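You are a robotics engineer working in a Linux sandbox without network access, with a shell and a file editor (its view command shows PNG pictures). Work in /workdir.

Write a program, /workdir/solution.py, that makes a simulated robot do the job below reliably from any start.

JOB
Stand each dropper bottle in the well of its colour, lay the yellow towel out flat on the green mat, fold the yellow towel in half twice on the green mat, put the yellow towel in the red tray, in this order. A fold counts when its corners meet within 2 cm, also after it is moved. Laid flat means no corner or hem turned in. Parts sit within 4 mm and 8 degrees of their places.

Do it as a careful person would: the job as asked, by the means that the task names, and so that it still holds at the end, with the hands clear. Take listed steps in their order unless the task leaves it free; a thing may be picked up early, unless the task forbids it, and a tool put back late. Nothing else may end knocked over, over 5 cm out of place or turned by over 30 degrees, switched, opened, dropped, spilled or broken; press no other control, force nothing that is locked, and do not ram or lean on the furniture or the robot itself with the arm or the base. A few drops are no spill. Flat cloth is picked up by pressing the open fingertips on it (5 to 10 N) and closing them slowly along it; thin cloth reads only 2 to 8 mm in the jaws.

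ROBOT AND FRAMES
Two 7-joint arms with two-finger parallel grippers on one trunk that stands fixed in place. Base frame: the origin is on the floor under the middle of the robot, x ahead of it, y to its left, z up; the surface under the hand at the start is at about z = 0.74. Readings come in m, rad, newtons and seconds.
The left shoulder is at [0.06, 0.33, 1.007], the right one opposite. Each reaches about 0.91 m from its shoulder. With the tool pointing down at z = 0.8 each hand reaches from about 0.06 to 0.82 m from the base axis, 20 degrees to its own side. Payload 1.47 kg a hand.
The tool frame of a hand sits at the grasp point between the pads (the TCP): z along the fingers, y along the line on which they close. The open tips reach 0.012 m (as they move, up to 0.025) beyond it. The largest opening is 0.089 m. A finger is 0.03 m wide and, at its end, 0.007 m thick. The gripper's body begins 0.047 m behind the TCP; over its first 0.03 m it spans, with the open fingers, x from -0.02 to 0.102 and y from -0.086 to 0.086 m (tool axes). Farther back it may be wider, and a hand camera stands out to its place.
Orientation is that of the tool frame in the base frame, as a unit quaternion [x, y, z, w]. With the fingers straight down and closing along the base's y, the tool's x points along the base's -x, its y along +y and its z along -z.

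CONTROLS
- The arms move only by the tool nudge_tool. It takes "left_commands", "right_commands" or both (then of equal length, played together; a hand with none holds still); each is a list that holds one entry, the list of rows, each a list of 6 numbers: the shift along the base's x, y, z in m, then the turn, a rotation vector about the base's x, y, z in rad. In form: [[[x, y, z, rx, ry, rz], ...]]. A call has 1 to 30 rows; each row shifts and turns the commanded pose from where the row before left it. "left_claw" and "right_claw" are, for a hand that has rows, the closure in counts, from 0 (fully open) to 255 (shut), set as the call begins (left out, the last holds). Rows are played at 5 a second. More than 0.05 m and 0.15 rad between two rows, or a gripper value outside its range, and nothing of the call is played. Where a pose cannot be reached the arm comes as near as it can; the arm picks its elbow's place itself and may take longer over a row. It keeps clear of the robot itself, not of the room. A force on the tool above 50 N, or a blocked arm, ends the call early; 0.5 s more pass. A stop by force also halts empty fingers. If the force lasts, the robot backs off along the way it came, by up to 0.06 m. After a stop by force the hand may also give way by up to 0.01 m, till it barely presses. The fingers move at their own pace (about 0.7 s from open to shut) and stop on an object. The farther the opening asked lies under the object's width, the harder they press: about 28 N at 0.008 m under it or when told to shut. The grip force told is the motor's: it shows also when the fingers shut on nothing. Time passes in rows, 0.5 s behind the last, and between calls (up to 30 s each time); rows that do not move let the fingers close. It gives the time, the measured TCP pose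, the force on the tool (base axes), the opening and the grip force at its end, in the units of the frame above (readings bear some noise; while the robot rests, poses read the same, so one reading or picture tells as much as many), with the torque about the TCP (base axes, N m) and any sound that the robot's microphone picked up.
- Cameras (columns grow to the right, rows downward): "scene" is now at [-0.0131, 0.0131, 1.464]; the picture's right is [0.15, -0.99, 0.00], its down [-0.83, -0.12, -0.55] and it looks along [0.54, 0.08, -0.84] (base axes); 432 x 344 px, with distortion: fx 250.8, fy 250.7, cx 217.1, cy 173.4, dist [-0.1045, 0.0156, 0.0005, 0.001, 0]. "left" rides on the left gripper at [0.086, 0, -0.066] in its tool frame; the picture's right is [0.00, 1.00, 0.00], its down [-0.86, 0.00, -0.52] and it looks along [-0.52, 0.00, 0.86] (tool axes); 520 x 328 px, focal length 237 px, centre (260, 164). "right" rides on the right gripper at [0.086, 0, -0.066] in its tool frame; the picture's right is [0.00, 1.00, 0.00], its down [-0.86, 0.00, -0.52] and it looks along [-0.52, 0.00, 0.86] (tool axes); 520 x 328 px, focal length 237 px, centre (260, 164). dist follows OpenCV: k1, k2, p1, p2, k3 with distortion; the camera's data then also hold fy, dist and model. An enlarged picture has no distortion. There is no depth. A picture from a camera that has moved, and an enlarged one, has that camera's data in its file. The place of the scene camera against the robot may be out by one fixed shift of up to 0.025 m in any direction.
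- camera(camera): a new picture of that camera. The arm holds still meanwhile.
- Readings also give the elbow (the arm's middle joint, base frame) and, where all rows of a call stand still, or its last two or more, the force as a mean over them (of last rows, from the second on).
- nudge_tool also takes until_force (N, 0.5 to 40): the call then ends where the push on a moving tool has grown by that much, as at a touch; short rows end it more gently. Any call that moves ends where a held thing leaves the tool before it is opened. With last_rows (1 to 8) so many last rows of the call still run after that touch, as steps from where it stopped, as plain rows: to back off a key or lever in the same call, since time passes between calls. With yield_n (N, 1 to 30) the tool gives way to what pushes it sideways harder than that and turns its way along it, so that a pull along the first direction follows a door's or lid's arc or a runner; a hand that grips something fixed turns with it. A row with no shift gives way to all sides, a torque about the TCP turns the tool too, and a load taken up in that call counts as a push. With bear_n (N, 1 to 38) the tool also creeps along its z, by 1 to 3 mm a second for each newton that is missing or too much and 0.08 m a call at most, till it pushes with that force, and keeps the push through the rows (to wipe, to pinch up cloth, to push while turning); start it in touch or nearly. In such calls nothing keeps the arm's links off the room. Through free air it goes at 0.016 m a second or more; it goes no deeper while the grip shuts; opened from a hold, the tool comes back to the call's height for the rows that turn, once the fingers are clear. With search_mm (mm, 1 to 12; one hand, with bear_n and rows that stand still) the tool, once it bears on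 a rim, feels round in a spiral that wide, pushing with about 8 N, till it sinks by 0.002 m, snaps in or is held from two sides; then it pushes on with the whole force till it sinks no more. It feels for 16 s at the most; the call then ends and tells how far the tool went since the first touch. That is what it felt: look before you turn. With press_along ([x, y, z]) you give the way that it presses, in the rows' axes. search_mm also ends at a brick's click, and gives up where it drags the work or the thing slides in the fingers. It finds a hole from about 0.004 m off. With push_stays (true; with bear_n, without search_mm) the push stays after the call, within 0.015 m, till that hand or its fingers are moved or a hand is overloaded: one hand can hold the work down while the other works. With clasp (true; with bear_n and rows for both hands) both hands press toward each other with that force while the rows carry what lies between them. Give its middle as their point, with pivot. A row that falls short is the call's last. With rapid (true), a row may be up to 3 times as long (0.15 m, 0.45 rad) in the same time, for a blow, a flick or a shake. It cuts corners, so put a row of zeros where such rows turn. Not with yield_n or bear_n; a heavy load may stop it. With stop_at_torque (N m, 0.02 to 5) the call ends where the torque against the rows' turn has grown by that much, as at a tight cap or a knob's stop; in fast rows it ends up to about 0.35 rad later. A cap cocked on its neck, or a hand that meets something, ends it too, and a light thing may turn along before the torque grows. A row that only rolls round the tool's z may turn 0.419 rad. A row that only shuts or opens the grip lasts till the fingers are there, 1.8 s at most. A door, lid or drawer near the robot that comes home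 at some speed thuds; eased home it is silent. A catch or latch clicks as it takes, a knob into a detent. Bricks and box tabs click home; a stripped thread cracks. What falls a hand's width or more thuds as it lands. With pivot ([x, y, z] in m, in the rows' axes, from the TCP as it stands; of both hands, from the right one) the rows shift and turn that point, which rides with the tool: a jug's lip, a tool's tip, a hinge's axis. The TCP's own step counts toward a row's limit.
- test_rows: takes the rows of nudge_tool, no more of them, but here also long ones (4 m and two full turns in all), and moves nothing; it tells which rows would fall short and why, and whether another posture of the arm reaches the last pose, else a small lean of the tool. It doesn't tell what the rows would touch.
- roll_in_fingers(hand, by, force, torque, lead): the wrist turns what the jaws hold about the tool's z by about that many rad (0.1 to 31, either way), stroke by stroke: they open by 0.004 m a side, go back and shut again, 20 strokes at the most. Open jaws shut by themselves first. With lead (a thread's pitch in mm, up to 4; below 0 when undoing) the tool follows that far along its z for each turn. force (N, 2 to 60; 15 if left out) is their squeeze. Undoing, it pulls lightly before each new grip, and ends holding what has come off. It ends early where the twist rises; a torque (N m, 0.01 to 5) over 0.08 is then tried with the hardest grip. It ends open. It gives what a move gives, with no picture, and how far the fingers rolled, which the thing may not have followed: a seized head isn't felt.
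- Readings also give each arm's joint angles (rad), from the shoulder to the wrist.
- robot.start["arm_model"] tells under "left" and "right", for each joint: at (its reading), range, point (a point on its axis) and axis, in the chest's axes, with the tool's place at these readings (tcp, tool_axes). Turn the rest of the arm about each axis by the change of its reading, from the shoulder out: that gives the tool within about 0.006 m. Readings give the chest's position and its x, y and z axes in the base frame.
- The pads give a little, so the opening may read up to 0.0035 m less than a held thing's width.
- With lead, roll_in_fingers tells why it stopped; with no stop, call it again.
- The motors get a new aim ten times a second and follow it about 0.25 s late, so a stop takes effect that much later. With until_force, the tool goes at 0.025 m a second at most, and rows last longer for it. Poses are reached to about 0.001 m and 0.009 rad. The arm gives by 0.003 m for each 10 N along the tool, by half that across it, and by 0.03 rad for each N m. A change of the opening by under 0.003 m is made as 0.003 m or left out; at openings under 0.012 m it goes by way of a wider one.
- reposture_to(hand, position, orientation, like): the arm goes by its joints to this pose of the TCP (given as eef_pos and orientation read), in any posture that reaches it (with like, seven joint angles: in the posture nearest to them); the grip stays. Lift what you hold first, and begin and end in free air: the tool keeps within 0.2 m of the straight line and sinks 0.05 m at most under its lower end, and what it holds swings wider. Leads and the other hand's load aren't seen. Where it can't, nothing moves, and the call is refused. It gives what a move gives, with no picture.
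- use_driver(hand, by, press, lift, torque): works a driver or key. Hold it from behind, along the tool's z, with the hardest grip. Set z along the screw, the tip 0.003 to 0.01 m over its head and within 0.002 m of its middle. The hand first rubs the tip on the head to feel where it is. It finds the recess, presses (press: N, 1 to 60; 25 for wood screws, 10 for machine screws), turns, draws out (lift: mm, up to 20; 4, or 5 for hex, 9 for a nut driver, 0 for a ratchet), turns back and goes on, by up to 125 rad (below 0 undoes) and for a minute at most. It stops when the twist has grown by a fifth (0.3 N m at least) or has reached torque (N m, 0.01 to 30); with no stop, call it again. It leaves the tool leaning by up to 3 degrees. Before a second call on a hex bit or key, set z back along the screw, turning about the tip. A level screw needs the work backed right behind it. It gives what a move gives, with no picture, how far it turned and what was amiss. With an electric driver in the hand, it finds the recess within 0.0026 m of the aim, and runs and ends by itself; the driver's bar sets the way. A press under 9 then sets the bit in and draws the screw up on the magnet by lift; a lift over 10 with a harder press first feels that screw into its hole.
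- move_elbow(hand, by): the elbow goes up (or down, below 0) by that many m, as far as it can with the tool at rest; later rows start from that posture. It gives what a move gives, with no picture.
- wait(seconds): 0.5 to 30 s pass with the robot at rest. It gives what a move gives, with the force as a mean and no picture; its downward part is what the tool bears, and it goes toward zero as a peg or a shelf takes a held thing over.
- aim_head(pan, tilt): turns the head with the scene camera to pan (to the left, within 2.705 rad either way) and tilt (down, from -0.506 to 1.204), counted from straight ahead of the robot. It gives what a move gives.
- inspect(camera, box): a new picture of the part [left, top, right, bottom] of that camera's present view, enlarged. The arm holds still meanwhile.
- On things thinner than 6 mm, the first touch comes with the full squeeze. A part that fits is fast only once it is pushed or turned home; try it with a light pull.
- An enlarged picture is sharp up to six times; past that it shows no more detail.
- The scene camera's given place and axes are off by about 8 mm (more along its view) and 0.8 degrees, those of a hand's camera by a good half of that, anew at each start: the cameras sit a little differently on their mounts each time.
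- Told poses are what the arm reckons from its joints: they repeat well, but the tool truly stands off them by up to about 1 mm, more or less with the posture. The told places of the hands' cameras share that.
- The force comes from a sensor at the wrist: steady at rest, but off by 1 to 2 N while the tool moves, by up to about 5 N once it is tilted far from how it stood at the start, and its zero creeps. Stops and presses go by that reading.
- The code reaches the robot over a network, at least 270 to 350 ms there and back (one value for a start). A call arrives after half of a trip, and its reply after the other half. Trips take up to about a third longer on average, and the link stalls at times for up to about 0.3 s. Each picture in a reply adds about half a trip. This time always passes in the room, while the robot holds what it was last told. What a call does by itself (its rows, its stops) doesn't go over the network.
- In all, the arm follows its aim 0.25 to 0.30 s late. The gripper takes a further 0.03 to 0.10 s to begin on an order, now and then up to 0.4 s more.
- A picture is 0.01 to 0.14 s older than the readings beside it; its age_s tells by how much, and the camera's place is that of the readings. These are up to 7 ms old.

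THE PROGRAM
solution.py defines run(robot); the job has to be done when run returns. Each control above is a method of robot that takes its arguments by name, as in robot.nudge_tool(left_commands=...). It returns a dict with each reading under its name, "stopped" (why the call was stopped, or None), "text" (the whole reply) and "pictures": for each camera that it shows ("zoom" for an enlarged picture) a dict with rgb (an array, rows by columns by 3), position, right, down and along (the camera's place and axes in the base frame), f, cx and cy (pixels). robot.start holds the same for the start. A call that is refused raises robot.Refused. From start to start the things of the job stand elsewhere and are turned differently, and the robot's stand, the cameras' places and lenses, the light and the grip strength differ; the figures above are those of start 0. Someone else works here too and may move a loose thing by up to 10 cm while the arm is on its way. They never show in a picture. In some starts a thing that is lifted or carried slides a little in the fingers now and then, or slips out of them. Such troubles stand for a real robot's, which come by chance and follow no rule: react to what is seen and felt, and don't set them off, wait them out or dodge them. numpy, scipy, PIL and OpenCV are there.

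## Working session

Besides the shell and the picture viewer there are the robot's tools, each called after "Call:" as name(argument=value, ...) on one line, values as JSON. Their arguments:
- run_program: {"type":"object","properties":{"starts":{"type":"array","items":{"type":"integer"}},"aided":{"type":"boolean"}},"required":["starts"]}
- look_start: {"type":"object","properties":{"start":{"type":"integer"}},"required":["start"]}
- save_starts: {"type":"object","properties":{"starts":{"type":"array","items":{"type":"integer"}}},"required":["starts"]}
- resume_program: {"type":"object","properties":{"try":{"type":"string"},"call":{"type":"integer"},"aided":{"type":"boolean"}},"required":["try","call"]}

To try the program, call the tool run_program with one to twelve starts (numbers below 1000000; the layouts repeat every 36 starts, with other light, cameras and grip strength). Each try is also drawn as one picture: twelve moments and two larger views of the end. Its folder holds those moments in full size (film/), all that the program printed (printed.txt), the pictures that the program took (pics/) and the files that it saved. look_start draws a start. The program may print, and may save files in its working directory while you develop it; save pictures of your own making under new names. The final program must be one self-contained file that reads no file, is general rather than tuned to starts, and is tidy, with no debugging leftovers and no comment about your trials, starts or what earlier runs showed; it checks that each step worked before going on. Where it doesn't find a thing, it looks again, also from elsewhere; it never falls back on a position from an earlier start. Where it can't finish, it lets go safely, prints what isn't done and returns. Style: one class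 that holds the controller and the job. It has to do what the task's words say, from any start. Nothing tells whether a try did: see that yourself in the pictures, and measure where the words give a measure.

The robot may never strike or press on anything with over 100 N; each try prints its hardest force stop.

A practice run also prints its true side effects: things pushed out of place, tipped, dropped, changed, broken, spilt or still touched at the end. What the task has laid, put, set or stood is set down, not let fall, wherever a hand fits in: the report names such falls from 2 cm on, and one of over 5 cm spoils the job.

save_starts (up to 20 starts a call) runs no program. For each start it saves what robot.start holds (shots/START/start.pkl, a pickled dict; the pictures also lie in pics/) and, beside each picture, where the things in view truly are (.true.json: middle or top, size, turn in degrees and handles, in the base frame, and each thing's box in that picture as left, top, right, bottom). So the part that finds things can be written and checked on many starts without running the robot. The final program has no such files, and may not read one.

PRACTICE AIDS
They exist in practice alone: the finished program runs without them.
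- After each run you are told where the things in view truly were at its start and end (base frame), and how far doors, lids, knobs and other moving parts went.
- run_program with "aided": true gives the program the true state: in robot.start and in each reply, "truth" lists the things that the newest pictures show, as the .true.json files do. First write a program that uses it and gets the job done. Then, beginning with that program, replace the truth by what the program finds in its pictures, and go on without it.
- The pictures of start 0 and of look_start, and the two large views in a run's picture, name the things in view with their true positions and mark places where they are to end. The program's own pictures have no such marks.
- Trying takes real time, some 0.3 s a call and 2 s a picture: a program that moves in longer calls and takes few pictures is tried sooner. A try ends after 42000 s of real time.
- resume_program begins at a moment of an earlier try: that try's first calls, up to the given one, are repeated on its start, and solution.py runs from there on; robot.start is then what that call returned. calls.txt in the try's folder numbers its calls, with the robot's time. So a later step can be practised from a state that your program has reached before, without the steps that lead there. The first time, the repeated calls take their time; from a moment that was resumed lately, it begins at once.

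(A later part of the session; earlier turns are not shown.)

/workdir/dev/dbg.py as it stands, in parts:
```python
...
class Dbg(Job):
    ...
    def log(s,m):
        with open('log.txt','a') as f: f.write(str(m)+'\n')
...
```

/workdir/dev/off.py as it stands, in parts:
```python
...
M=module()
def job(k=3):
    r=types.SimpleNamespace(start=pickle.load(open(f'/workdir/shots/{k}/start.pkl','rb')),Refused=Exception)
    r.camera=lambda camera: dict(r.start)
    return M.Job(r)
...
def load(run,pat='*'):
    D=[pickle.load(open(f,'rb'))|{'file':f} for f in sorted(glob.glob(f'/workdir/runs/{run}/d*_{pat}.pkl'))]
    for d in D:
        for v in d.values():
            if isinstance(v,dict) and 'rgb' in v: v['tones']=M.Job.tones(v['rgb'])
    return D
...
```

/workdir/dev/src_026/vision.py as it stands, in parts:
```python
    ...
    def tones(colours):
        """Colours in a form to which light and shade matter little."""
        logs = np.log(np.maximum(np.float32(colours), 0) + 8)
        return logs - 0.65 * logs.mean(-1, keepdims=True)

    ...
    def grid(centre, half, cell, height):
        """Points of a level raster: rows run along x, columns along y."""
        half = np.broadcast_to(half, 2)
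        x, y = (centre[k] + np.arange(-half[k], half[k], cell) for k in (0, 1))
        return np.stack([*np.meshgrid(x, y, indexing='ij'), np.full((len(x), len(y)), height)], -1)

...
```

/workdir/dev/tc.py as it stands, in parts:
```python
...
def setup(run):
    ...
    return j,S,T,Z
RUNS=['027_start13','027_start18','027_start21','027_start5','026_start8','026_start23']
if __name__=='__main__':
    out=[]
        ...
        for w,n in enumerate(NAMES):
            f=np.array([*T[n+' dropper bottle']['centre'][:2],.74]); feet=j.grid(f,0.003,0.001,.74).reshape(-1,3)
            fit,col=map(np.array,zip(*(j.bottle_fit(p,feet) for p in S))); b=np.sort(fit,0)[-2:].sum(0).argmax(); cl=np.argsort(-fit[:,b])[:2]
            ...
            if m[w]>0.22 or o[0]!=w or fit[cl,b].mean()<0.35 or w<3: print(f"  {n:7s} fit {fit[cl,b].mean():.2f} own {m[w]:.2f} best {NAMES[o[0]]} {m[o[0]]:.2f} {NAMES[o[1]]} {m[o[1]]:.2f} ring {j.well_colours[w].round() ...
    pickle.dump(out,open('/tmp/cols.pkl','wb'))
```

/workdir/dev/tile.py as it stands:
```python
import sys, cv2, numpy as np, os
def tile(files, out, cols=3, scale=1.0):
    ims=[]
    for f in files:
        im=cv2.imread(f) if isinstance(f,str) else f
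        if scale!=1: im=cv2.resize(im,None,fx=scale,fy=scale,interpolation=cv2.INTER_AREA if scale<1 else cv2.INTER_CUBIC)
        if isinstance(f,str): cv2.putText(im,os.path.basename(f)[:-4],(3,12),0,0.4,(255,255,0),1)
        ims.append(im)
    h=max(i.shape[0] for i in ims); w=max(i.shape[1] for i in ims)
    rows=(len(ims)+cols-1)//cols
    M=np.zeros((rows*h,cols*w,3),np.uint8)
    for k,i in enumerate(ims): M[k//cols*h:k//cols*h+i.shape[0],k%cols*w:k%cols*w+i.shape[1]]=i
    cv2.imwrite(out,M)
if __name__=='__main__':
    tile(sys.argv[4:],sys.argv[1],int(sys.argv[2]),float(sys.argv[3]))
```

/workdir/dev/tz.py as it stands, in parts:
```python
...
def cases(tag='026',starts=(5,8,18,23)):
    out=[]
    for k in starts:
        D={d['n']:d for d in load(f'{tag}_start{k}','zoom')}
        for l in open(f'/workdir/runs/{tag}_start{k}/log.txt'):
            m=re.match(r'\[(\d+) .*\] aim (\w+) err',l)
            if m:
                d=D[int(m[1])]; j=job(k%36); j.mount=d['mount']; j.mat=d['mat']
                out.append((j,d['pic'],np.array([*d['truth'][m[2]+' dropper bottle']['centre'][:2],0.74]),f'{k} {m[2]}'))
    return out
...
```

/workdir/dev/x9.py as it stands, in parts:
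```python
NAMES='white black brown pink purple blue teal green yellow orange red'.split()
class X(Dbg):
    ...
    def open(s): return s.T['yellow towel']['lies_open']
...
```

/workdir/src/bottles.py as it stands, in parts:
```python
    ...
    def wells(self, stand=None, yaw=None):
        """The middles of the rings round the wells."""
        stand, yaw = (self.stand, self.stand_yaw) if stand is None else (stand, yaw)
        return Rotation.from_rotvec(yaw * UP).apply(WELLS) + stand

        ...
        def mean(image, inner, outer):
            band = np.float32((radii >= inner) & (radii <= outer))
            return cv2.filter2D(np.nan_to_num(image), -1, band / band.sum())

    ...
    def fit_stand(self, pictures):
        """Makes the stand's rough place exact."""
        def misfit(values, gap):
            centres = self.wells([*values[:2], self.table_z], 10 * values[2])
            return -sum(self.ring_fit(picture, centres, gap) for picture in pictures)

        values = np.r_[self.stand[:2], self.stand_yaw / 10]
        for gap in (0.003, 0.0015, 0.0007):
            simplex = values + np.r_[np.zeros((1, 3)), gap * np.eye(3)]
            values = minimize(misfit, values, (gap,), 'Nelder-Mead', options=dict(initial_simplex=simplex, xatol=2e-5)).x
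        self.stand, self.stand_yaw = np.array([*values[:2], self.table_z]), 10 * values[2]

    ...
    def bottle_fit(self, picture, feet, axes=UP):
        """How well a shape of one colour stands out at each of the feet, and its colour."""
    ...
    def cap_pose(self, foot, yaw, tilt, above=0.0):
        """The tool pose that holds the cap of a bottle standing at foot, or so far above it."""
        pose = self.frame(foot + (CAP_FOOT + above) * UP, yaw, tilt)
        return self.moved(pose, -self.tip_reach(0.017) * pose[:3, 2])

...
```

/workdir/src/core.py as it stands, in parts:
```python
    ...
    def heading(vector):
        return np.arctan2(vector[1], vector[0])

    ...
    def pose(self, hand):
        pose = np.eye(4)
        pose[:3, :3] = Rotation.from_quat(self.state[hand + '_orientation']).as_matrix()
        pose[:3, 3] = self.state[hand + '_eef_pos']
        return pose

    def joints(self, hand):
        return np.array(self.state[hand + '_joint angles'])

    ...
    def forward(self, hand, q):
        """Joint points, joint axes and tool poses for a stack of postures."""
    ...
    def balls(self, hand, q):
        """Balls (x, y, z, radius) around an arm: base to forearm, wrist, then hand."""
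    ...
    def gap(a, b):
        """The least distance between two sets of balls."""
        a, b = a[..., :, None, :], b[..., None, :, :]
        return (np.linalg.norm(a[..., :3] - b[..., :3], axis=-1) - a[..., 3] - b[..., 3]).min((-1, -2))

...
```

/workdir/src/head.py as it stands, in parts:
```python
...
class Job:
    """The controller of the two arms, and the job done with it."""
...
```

```bash
cd /workdir/dev && cat > t.py <<'E'
from tc import *
import re
D=[r for r in pickle.load(open('/tmp/cols.pkl','rb')) if np.abs(r[3]).min()>0.01 and not (r[0]=='026_start8' and r[1]==9)]
# close views at aim
C=[]
for run in RUNS:
    j,S,T,Z=setup(run); Zs={d['n']:d for d in load(run,'zoom')}
    for l in open(f'/workdir/runs/{run}/log.txt'):
        m=re.match(r'\[(\d+) .*\] aim (\w+) err',l)
        if m and Zs[int(m[1])]['truth'][m[2]+' dropper bottle']['tilt']<5:
            d=Zs[int(m[1])]; f=np.array([*d['truth'][m[2]+' dropper bottle']['centre'][:2],.74]); feet=j.grid(f,0.004,0.001,.74).reshape(-1,3)
            fit,col=j.bottle_fit(d['pic'],feet); C.append((run,NAMES.index(m[2]),j.well_colours.copy(),col[fit.argmax()],fit.max()))
pickle.dump(C,open('/tmp/cols2.pkl','wb'))
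def mm(p,ring,c):
    g=np.linspace(0.65,1.25,13)[:,None,None]
    return (np.linalg.norm(M.Job.tones(g*np.array([1,p[0],p[1]])*(ring-p[2]))-c,axis=-1)+p[4]*np.abs(g[:,0]-p[3])).min(0)
def rep(p,D):
    R=[(np.delete(m:=mm(p,r[2],r[3]),r[1]).min()-m[r[1]],m[r[1]],r[0][4:]+NAMES[r[1]]) for r in D]
    print('  own mean %.3f max %.2f'%(np.mean([r[1] for r in R]),max(r[1] for r in R)),[(r[2],round(float(r[0]),2)) for r in sorted(R)[:6]])
f=M.minimize(lambda p:sum(mm([*p[:2],p[2]*100,p[3],.2],r[2],r[3])[r[1]]**2 for r in D+C),[.95,.9,.12,.9],method='Nelder-Mead'); print(f.x)
for p in ([1,1,12,.9,.2],[*f.x[:2],f.x[2]*100,f.x[3],.2],[.93,.85,12,.95,.3]):
    print(p); rep(p,D); rep(p,C)
print(sorted((round(float(c[4]),2),c[0][4:]+NAMES[c[1]]) for c in C)[:8])
E
python3 t.py; grep "touch after\|well shift\|aim" ../runs/027_start5/log.txt | cut -c1-130 | head -48
```

```text
[0.9685 0.8816 0.1096 0.9   ]
[1, 1, 12, 0.9, 0.2]
  own mean 0.122 max 0.35 [('start18black', 0.04), ('start5black', 0.06), ('start13pink', 0.07), ('start8yellow', 0.13), ('start5yellow', 0.15), ('start5orange', 0.16)]
  own mean 0.139 max 0.33 [('start5black', -0.0), ('start21black', 0.13), ('start8black', 0.14), ('start18black', 0.15), ('start5orange', 0.16), ('start5yellow', 0.16)]
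[np.float64(0.9685222908261832), np.float64(0.8816150023378106), np.float64(10.96074095469863), np.float64(0.8999988578672002), 0.2]
  own mean 0.101 max 0.28 [('start13pink', 0.03), ('start8yellow', 0.16), ('start18black', 0.16), ('start5yellow', 0.17), ('start5orange', 0.18), ('start5black', 0.18)]
  own mean 0.112 max 0.26 [('start5black', 0.11), ('start13red', 0.16), ('start5orange', 0.18), ('start13yellow', 0.19), ('start5yellow', 0.19), ('start21black', 0.23)]
[0.93, 0.85, 12, 0.95, 0.3]
  own mean 0.115 max 0.27 [('start13pink', -0.04), ('start21pink', 0.17), ('start8yellow', 0.18), ('start5orange', 0.18), ('start13orange', 0.18), ('start5yellow', 0.19)]
  own mean 0.126 max 0.27 [('start13red', 0.08), ('start5black', 0.17), ('start13yellow', 0.18), ('start5orange', 0.19), ('start13red', 0.19), ('start13red', 0.2)]
[(0.23, 'start5green'), (0.25, 'start18brown'), (0.26, 'start5black'), (0.26, 'start8black'), (0.28, 'start21black'), (0.28, 'start21brown'), (0.28, 'start5black'), (0.29, 'start21pink')]
[50 t=85 r=265] aim white err [-2.1  1. ] coarse [-3.2  1.9] tilt 0.00
[54 t=93 r=295]   well shift [-0.6  0.3]  foot-true [-1.4  1.1 -0.3] tilt 1 w 0.0168
[56 t=95 r=306]   well shift [0.6 0. ]  foot-true [-1.7  0.8 -0.8] tilt 1 w 0.0168
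[58 t=99 r=322]   touch after 10.9/14 F[0.0, -0.1, -0.3] held y 0.1
[61 t=104 r=342]   touch after 10.3/14 F[0.1, -0.1, -0.4] held y 0.1
[66 t=111 r=374]   touch after 2.9/12 F[-0.2, 0.1, 0.0] held y 0.1
[71 t=119 r=409] aim black err [-1.8  0.1] coarse [-0.2 -2.1] tilt 0.01
[75 t=126 r=435]   well shift [-3.6  2.7]  foot-true [-0.9 -0.2 -0.9] tilt 0 w 0.0168
[77 t=128 r=443]   well shift [-2.2 -1.2]  foot-true [-0.9  0.8 -1.1] tilt 0 w 0.0168
[79 t=132 r=460]   touch after 10.2/14 F[-0.1, 0.3, 0.5] held y 0.3
[82 t=136 r=478]   touch after 9.7/14 F[-0.1, 0.0, 0.5] held y 0.3
[85 t=140 r=493]   touch after 9.1/14 F[0.1, -0.1, 0.3] held y 0.3
[88 t=145 r=509]   touch after 10.1/14 F[-0.1, 0.1, 0.3] held y 0.3
[91 t=149 r=526]   touch after 10.1/14 F[0.0, 0.1, 0.2] held y 0.3
[94 t=154 r=541]   touch after 10.3/14 F[-0.1, 0.2, 0.7] held y 0.3
[97 t=158 r=558]   touch after 10.7/14 F[-0.4, 0.0, 0.7] held y 0.3
[102 t=168 r=593]   touch after 12.0/24 F[-0.4, 0.0, 0.4] held y 0.3
[121 t=194 r=677] aim black err [-2.7  1.7] coarse [-3.2 -6.1] tilt 0.00
[125 t=201 r=707]   well shift [-0.3  0. ]  foot-true [-2.5  0.5 -2.8] tilt 1 w 0.0168
[127 t=204 r=718]   well shift [0.4 0. ]  foot-true [-2.9 -0.2 -2.5] tilt 1 w 0.0168
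[129 t=208 r=735]   touch after 11.5/14 F[-0.2, 0.0, 0.1] held y -0.3
[134 t=215 r=775]   touch after 5.0/12 F[-0.2, 0.1, 0.1] held y -0.3
[138 t=220 r=793] aim brown err [-2.3 -0.1] coarse [ 0.8 -3.1] tilt 0.01
[142 t=226 r=815]   well shift [-0.6  0.3]  foot-true [-2.4  0.7 -0.6] tilt 0 w 0.0168
[144 t=229 r=823]   well shift [ 0.6 -0.2]  foot-true [-2.   0.2 -0.4] tilt 0 w 0.0168
[148 t=235 r=848]   touch after 2.8/12 F[0.0, 0.2, 0.2] held y -0.3
[152 t=240 r=867] aim pink err [-1.5 -0. ] coarse [-0.2  0.9] tilt 0.00
[156 t=248 r=893]   well shift [-0.3 -0.3]  foot-true [-3.1  0.5 -0. ] tilt 0 w 0.0168
[158 t=250 r=903]   well shift [0.2 0. ]  foot-true [-3.1  0.6 -1. ] tilt 0 w 0.0168
[160 t=254 r=917]   touch after 9.6/14 F[-0.1, 0.2, 0.4] held y -0.1
[165 t=261 r=940]   touch after 2.7/12 F[0.1, -0.2, 0.3] held y -0.1
[169 t=266 r=954] aim purple err [-1.7  0.8] coarse [-3.2 -3.1] tilt 0.01
[173 t=273 r=976]   well shift [0.  0.3]  foot-true [-0.5  0.9  0. ] tilt 1 w 0.0168
[175 t=275 r=987]   well shift [-0.4  0.2]  foot-true [-1.1  0.6 -0.2] tilt 1 w 0.0168
[179 t=282 r=1011]   touch after 3.0/12 F[0.1, -0.2, 0.1] held y -0.1
[184 t=292 r=1041] aim blue err [-1.   0.7] coarse [-5.2 -0.1] tilt 0.60
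[188 t=300 r=1066]   well shift [0.9 0. ]  foot-true [ 0.6  1.  -0.4] tilt 0 w 0.0168
[190 t=302 r=1076]   well shift [ 0.  -0.2]  foot-true [ 0.6  1.  -0.4] tilt 0 w 0.0168
[192 t=306 r=1090]   touch after 9.6/14 F[-0.1, -0.7, 0.3] held y 2.1
[195 t=310 r=1108]   touch after 9.6/14 F[-0.1, -0.6, 0.4] held y 2.1
[198 t=314 r=1126]   touch after 9.7/14 F[0.0, -0.5, -0.3] held y 2.1
[203 t=321 r=1158]   touch after 1.5/12 F[0.0, -0.5, 0.5] held y 2.1
[208 t=330 r=1185] aim teal err [-2.1  1.6] coarse [5.8 5.9] tilt 0.01
[212 t=338 r=1208]   well shift [-0.9  0.3]  foot-true [-1.9 -0.2 -0.3] tilt 1 w 0.0168
[214 t=340 r=1217]   well shift [0. 0.]  foot-true [-2.2  0.5 -0.6] tilt 1 w 0.0168
[218 t=347 r=1244]   touch after 2.7/12 F[0.2, 0.1, -0.1] held y -0.3
[222 t=352 r=1261] aim green err [-1.8  1.6] coarse [-5.2  0.9] tilt 0.01
[226 t=359 r=1286]   well shift [0.3 0. ]  foot-true [-2.5 -1.3 -1. ] tilt 0 w 0.0168
```

```bash
cd /workdir/dev && cat > ti.py <<'E'
from tc import *
import re
def cases(runs):
  for run in runs:
    j,S,T,Z=setup(run); Zs={d['n']:d for d in load(run,'zoom')}; cur=None
    L=open(f'/workdir/runs/{run}/log.txt').read().split('\n'); out=[]
    for l in L:
        if m:=re.match(r'\[(\d+) .*\] aim (\w+) err',l): cur=dict(name=m[2],aim=Zs[int(m[1])],z=[],touch=0,run=run,j=j); out.append(cur)
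        if m:=re.match(r'\[(\d+) .*\]   well shift',l): cur['z'].append(Zs[int(m[1])])
        if 'touch after' in l and '/14' in l: cur['touch']+=1
    yield from (c for c in out if len(c['z'])==2)
if __name__=='__main__':
  for c in cases(['027_start13','027_start18','027_start21','027_start5']):
    j=c['j']; d=c['z'][1]; w=NAMES.index(c['name']); b=d['truth'][c['name']+' dropper bottle']; st=d['truth'].get('bottle stand',dict(centre=[*(np.round(j.mat/0.005)*0.005+[.12,.275])],yaw=-90))
    ring=j.wells(np.array([*st['centre'][:2],.74]),np.radians(st['yaw']+90))[w]; j.state=d['state']; P=j.pose('left')
    print(c['run'][4:],c['name'].ljust(7),'probes',c['touch'],'bottle-ring',np.round((np.array(b['centre'])-[0,0,.0385]-ring)*1000),'stand err',np.round((d['stand'][:2]-st['centre'][:2])*1000,1),st['centre'][:2],st['yaw'],'yaw',round(np.degrees(j.heading(P[:2,0]))),'tilt',round(np.arccos(-P[2,2]),2))
E
python3 ti.py
```

```text
start13 white   probes 0 bottle-ring [1. 1. 8.] stand err [ 1.  -0.4] [0.78, 0.35] -90.0 yaw 0 tilt 0.0
start13 pink    probes 0 bottle-ring [1. 0. 9.] stand err [ 1.4 -0.7] [0.78, 0.35] -90.0 yaw 0 tilt 0.25
start13 purple  probes 0 bottle-ring [0. 1. 6.] stand err [ 1.2 -0.3] [0.78, 0.35] -90.0 yaw 0 tilt 0.25
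start13 blue    probes 0 bottle-ring [1. 1. 8.] stand err [ 1.4 -0.4] [0.78, 0.35] -90.0 yaw 0 tilt 0.25
start13 teal    probes 0 bottle-ring [0. 0. 8.] stand err [ 1.2 -0.4] [0.78, 0.35] -90.0 yaw 0 tilt 0.25
start13 green   probes 0 bottle-ring [-1.  1.  9.] stand err [ 1.2 -0.1] [0.78, 0.35] -90.0 yaw 0 tilt 0.5
start13 yellow  probes 0 bottle-ring [-0.  1.  8.] stand err [ 1.2 -0.2] [0.78, 0.35] -90.0 yaw 0 tilt 0.5
start13 orange  probes 0 bottle-ring [-0.  0.  8.] stand err [ 1.1 -0.4] [0.78, 0.35] -90.0 yaw 0 tilt 0.5
start13 red     probes 0 bottle-ring [1. 0. 8.] stand err [ 1.3 -0.4] [0.78, 0.35] -90.0 yaw 0 tilt 0.5
start13 brown   probes 0 bottle-ring [0. 0. 8.] stand err [ 1.5 -0.4] [0.78, 0.35] -90.0 yaw 0 tilt 0.25
start13 red     probes 0 bottle-ring [ 1.  0. 11.] stand err [ 1.2 -0.4] [0.78, 0.35] -90.0 yaw 0 tilt 0.5
start13 red     probes 0 bottle-ring [ 2.  0. 10.] stand err [ 1.5 -0.1] [0.78, 0.35] -90.0 yaw 0 tilt 0.5
start13 red     probes 0 bottle-ring [ 1.  1. 10.] stand err [ 1.2 -0.6] [0.78, 0.35] -90.0 yaw 0 tilt 0.5
start13 red     probes 1 bottle-ring [ 1.  1. 10.] stand err [ 1.  -0.7] [0.78, 0.35] -90.0 yaw 0 tilt 0.5
start18 white   probes 3 bottle-ring [ 0. -1.  9.] stand err [ 1.1 -0.6] [0.83, 0.3] -90.0 yaw 0 tilt 0.5
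start18 black   probes 0 bottle-ring [0. 0. 8.] stand err [ 0.6 -0.3] [0.83, 0.3] -90.0 yaw 0 tilt 0.25
start18 brown   probes 3 bottle-ring [ 0. -1.  8.] stand err [ 0.9 -0.3] [0.83, 0.3] -90.0 yaw 0 tilt 0.5
start18 pink    probes 3 bottle-ring [1. 0. 9.] stand err [ 0.8 -0.4] [0.83, 0.3] -90.0 yaw 0 tilt 0.5
start18 purple  probes 0 bottle-ring [0. 0. 8.] stand err [ 1.  -0.6] [0.83, 0.3] -90.0 yaw 0 tilt 0.5
start18 blue    probes 0 bottle-ring [0. 0. 8.] stand err [ 1.  -0.1] [0.83, 0.3] -90.0 yaw 0 tilt 0.5
start18 teal    probes 3 bottle-ring [0. 0. 9.] stand err [ 0.9 -0.3] [0.83, 0.3] -90.0 yaw 0 tilt 0.5
start18 green   probes 4 bottle-ring [-1.  0.  8.] stand err [ 0.6 -0.5] [0.83, 0.3] -90.0 yaw 0 tilt 0.5
start18 yellow  probes 4 bottle-ring [ 1. -1.  9.] stand err [ 0.8 -0.8] [0.83, 0.3] -90.0 yaw 0 tilt 0.5
start18 orange  probes 0 bottle-ring [1. 0. 8.] stand err [ 1.1 -0.4] [0.83, 0.3] -90.0 yaw 0 tilt 0.5
start18 red     probes 4 bottle-ring [ 1. -1.  8.] stand err [ 1.3 -0.7] [0.83, 0.3] -90.0 yaw 0 tilt 0.5
start21 white   probes 0 bottle-ring [1. 0. 8.] stand err [-0.3  0.1] [0.73, 0.3] -90.0 yaw 0 tilt 0.0
start21 black   probes 0 bottle-ring [0. 0. 8.] stand err [-0.   0.1] [0.73, 0.3] -90.0 yaw 0 tilt 0.0
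start21 brown   probes 0 bottle-ring [1. 0. 9.] stand err [-0.1  0.4] [0.73, 0.3] -90.0 yaw 0 tilt 0.0
start5 white   probes 2 bottle-ring [-0.  0.  8.] stand err [-1.1  0.5] [0.53, 0.3] -90.0 yaw 0 tilt 0.0
start5 black   probes 7 bottle-ring [ 4. 12.  8.] stand err [3.9 8.2] [0.522, 0.295] -85.0 yaw 0 tilt 0.0
start5 black   probes 1 bottle-ring [ 2.  1. 10.] stand err [-0.9  0.7] [0.522, 0.295] -85.0 yaw 0 tilt 0.0
start5 brown   probes 0 bottle-ring [1. 1. 9.] stand err [-1.1  1. ] [0.522, 0.295] -85.0 yaw 0 tilt 0.01
start5 pink    probes 1 bottle-ring [2. 1. 9.] stand err [-0.8  0.5] [0.522, 0.295] -85.0 yaw 0 tilt 0.0
start5 purple  probes 0 bottle-ring [ 0. -0.  7.] stand err [-0.6  0.8] [0.522, 0.295] -85.0 yaw 0 tilt 0.0
start5 blue    probes 3 bottle-ring [-1.  0.  7.] stand err [-0.1  1. ] [0.522, 0.295] -85.0 yaw 80 tilt 0.6
start5 teal    probes 0 bottle-ring [1. 1. 8.] stand err [-1.   1.1] [0.522, 0.295] -85.0 yaw 0 tilt 0.0
start5 green   probes 0 bottle-ring [1. 1. 9.] stand err [-0.7  1.1] [0.522, 0.295] -85.0 yaw 0 tilt 0.0
start5 yellow  probes 1 bottle-ring [0. 1. 8.] stand err [-1.   0.9] [0.522, 0.295] -85.0 yaw 0 tilt 0.0
start5 orange  probes 1 bottle-ring [ 2. -1.  9.] stand err [-1.4  1.1] [0.522, 0.295] -85.0 yaw 0 tilt 0.45
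start5 red     probes 0 bottle-ring [2. 0. 9.] stand err [-1.5  1.4] [0.522, 0.295] -85.0 yaw 0 tilt 0.45
start5 red     probes 1 bottle-ring [ 2.  0. 10.] stand err [-0.6  1.1] [0.522, 0.295] -85.0 yaw 0 tilt 0.0
```

```bash
cd /workdir/dev && cat > t.py <<'E'
from off import *
j=job(3)
def sig(h,q):
    P,A,T=j.forward(h,q); J=np.concatenate([np.cross(A,T[:,None,:3,3]-P),A*0.3],2); return np.linalg.svd(J,compute_uv=False)[:,-1]
allv={'left':[],'right':[]}; G=[]
for k in (0,1,3,4,9,14,17,24,18,13,5,21):
    R=[eval(l) for l in open(f'/workdir/runs/027_start{k}/joints.txt')]
    for h,i in (('left',2),('right',3)):
        q=np.array([r[i] for r in R]); s=sig(h,q); allv[h]+=list(s); n=s.argmin()
        if s[n]<0.04: print(k,h,[(R[m][0],round(s[m],3)) for m in np.flatnonzero(s<0.04)][:12],q[n])
    bl,br=j.balls('left',np.array([r[2] for r in R])),j.balls('right',np.array([r[3] for r in R])); g=j.gap(bl,br)
    print('   gap',k,[(R[m][0],round(g[m],3)) for m in np.flatnonzero(g<0.015)][:14])
for h in allv: print(h,np.percentile(allv[h],[0.5,2,10,50]))
E
python3 t.py | sed 's/np.float[0-9]*(\([^)]*\))/\1/g'; grep "contrast" ../runs/027_start5/log.txt | head -5
```

```text
0 left [(136, 0.028), (137, 0.03), (147, 0.037), (148, 0.034), (149, 0.033), (150, 0.019), (240, 0.039), (241, 0.036), (242, 0.034), (243, 0.026)] [ 1.939  0.136 -1.449  2.782  0.398  0.36  -1.393]
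   gap 0 [(47, 0.008), (48, 0.001), (49, 0.003), (50, 0.002), (51, 0.002), (52, 0.002), (53, 0.002), (54, 0.002), (55, 0.003), (56, 0.006), (57, 0.007), (58, 0.006), (59, 0.006), (60, 0.006)]
1 left [(22, 0.022), (88, 0.019), (89, 0.018), (152, 0.039), (153, 0.036), (217, 0.029)] [ 0.578  1.333 -0.808  0.565  0.541  1.47  -1.438]
1 right [(64, 0.035), (99, 0.032), (100, 0.031)] [ 0.304  1.1   -0.002  0.724 -0.003  1.323  0.01 ]
   gap 1 [(100, 0.009), (101, 0.012), (102, 0.007), (103, 0.009), (104, 0.011), (107, 0.015), (108, 0.013)]
3 right [(42, 0.026), (43, 0.026), (44, 0.026), (45, 0.026), (46, 0.028), (47, 0.03)] [-0.236 -0.145  0.796  3.019  0.702 -0.009  2.901]
   gap 3 [(40, 0.007), (41, 0.008), (42, 0.007), (43, 0.009), (44, 0.013), (48, 0.01), (93, -0.009)]
4 right [(194, 0.027), (195, 0.004), (196, 0.002), (197, 0.003), (198, 0.001)] [0.473 1.353 0.007 0.386 0.007 1.29  1.977]
   gap 4 [(123, 0.006), (124, 0.008), (125, 0.008), (126, 0.008), (127, 0.008), (128, 0.009), (129, 0.011), (130, 0.01), (131, 0.008)]
9 left [(262, 0.023), (265, 0.029)] [-0.979 -0.112  1.454  2.473  0.176  0.695 -0.185]
   gap 9 []
14 left [(67, 0.038)] [-0.89  -0.284  1.665  2.77   0.796  0.429  0.342]
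   gap 14 [(78, 0.005), (79, 0.006), (80, 0.007), (81, 0.005), (82, 0.004), (83, 0.008), (84, 0.002), (85, 0.006), (86, 0.014), (87, 0.009), (88, 0.01), (89, 0.012), (90, 0.012), (91, 0.008)]
17 right [(93, 0.021), (94, 0.018), (156, 0.013), (157, 0.01)] [ 0.319  1.285 -0.04   0.504  0.045  1.361 -1.325]
   gap 17 []
24 right [(43, 0.023), (44, 0.021), (45, 0.017), (46, 0.015), (47, 0.01), (48, 0.009), (49, 0.004), (50, 0.004), (51, 0.004), (52, 0.004), (53, 0.004), (54, 0.004)] [-1.471 -0.049  2.131  2.859  1.025 -0.075  2.594]
   gap 24 [(47, 0.006), (48, -0.008), (49, 0.004), (50, 0.004), (51, 0.006), (52, 0.007), (53, 0.001)]
18 left [(27, 0.04), (316, 0.033), (317, 0.038), (318, 0.038), (319, 0.039), (320, 0.036), (321, 0.032), (322, 0.023), (323, 0.021), (324, 0.02), (325, 0.02), (327, 0.038)] [ 0.412  1.37  -0.726  0.426  0.719  1.492  1.639]
18 right [(373, 0.029), (374, 0.007), (375, 0.006)] [ 0.11   1.367  0.644  0.449 -0.379  1.388  1.852]
   gap 18 []
13 left [(37, 0.03), (282, 0.028), (291, 0.036), (333, 0.028), (377, 0.035), (404, 0.029), (430, 0.03), (456, 0.027), (482, 0.028)] [ 1.154  0.169 -1.168  2.515  0.424 -0.225 -0.099]
   gap 13 []
5 left [(172, 0.039)] [ 1.545  0.216 -1.491  2.105  0.253  1.031 -0.077]
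   gap 5 []
   gap 21 []
left [0.0275 0.0417 0.0578 0.0992]
right [0.0085 0.0463 0.0723 0.1206]
     well contrast 2.33 unlike [0.01 0.03 0.06]
     well contrast 2.29 unlike [0.01 0.06 0.17]
     well contrast 1.18 unlike [0.26 0.32 0.32]
     well contrast 1.24 unlike [0.19 0.26 0.37]
     well contrast 2.39 unlike [0.02 0.05 0.08]
```

```bash
cd /workdir; ls; ls src dev; wc -l src/*
```

```text
dev
m0.png
m1.png
pics
runs
shots
solution.py
src
start0
v.png
dev:
a.png
build.py
cal.py
dbg.py
e1.py
e2.py
e3.py
fake.py
g.py
geo.py
gv.py
kin.py
lib.py
m0.png
m1.png
m2.png
montage.py
off.py
ov.py
src_026
t.py
t1.py
t2.py
tb.py
tc.py
ti.py
tile.py
tv.py
tz.py
v.png
x1.py
x2.py
x3.py
x4.py
x5.py
x6.py
x7.py
x8.py
x9.py

src:
bottles.py
core.py
fold.py
head.py
survey.py
towel.py
vision.py
  356 src/bottles.py
  349 src/core.py
   90 src/fold.py
   69 src/head.py
  123 src/survey.py
  345 src/towel.py
   89 src/vision.py
 1421 total
```

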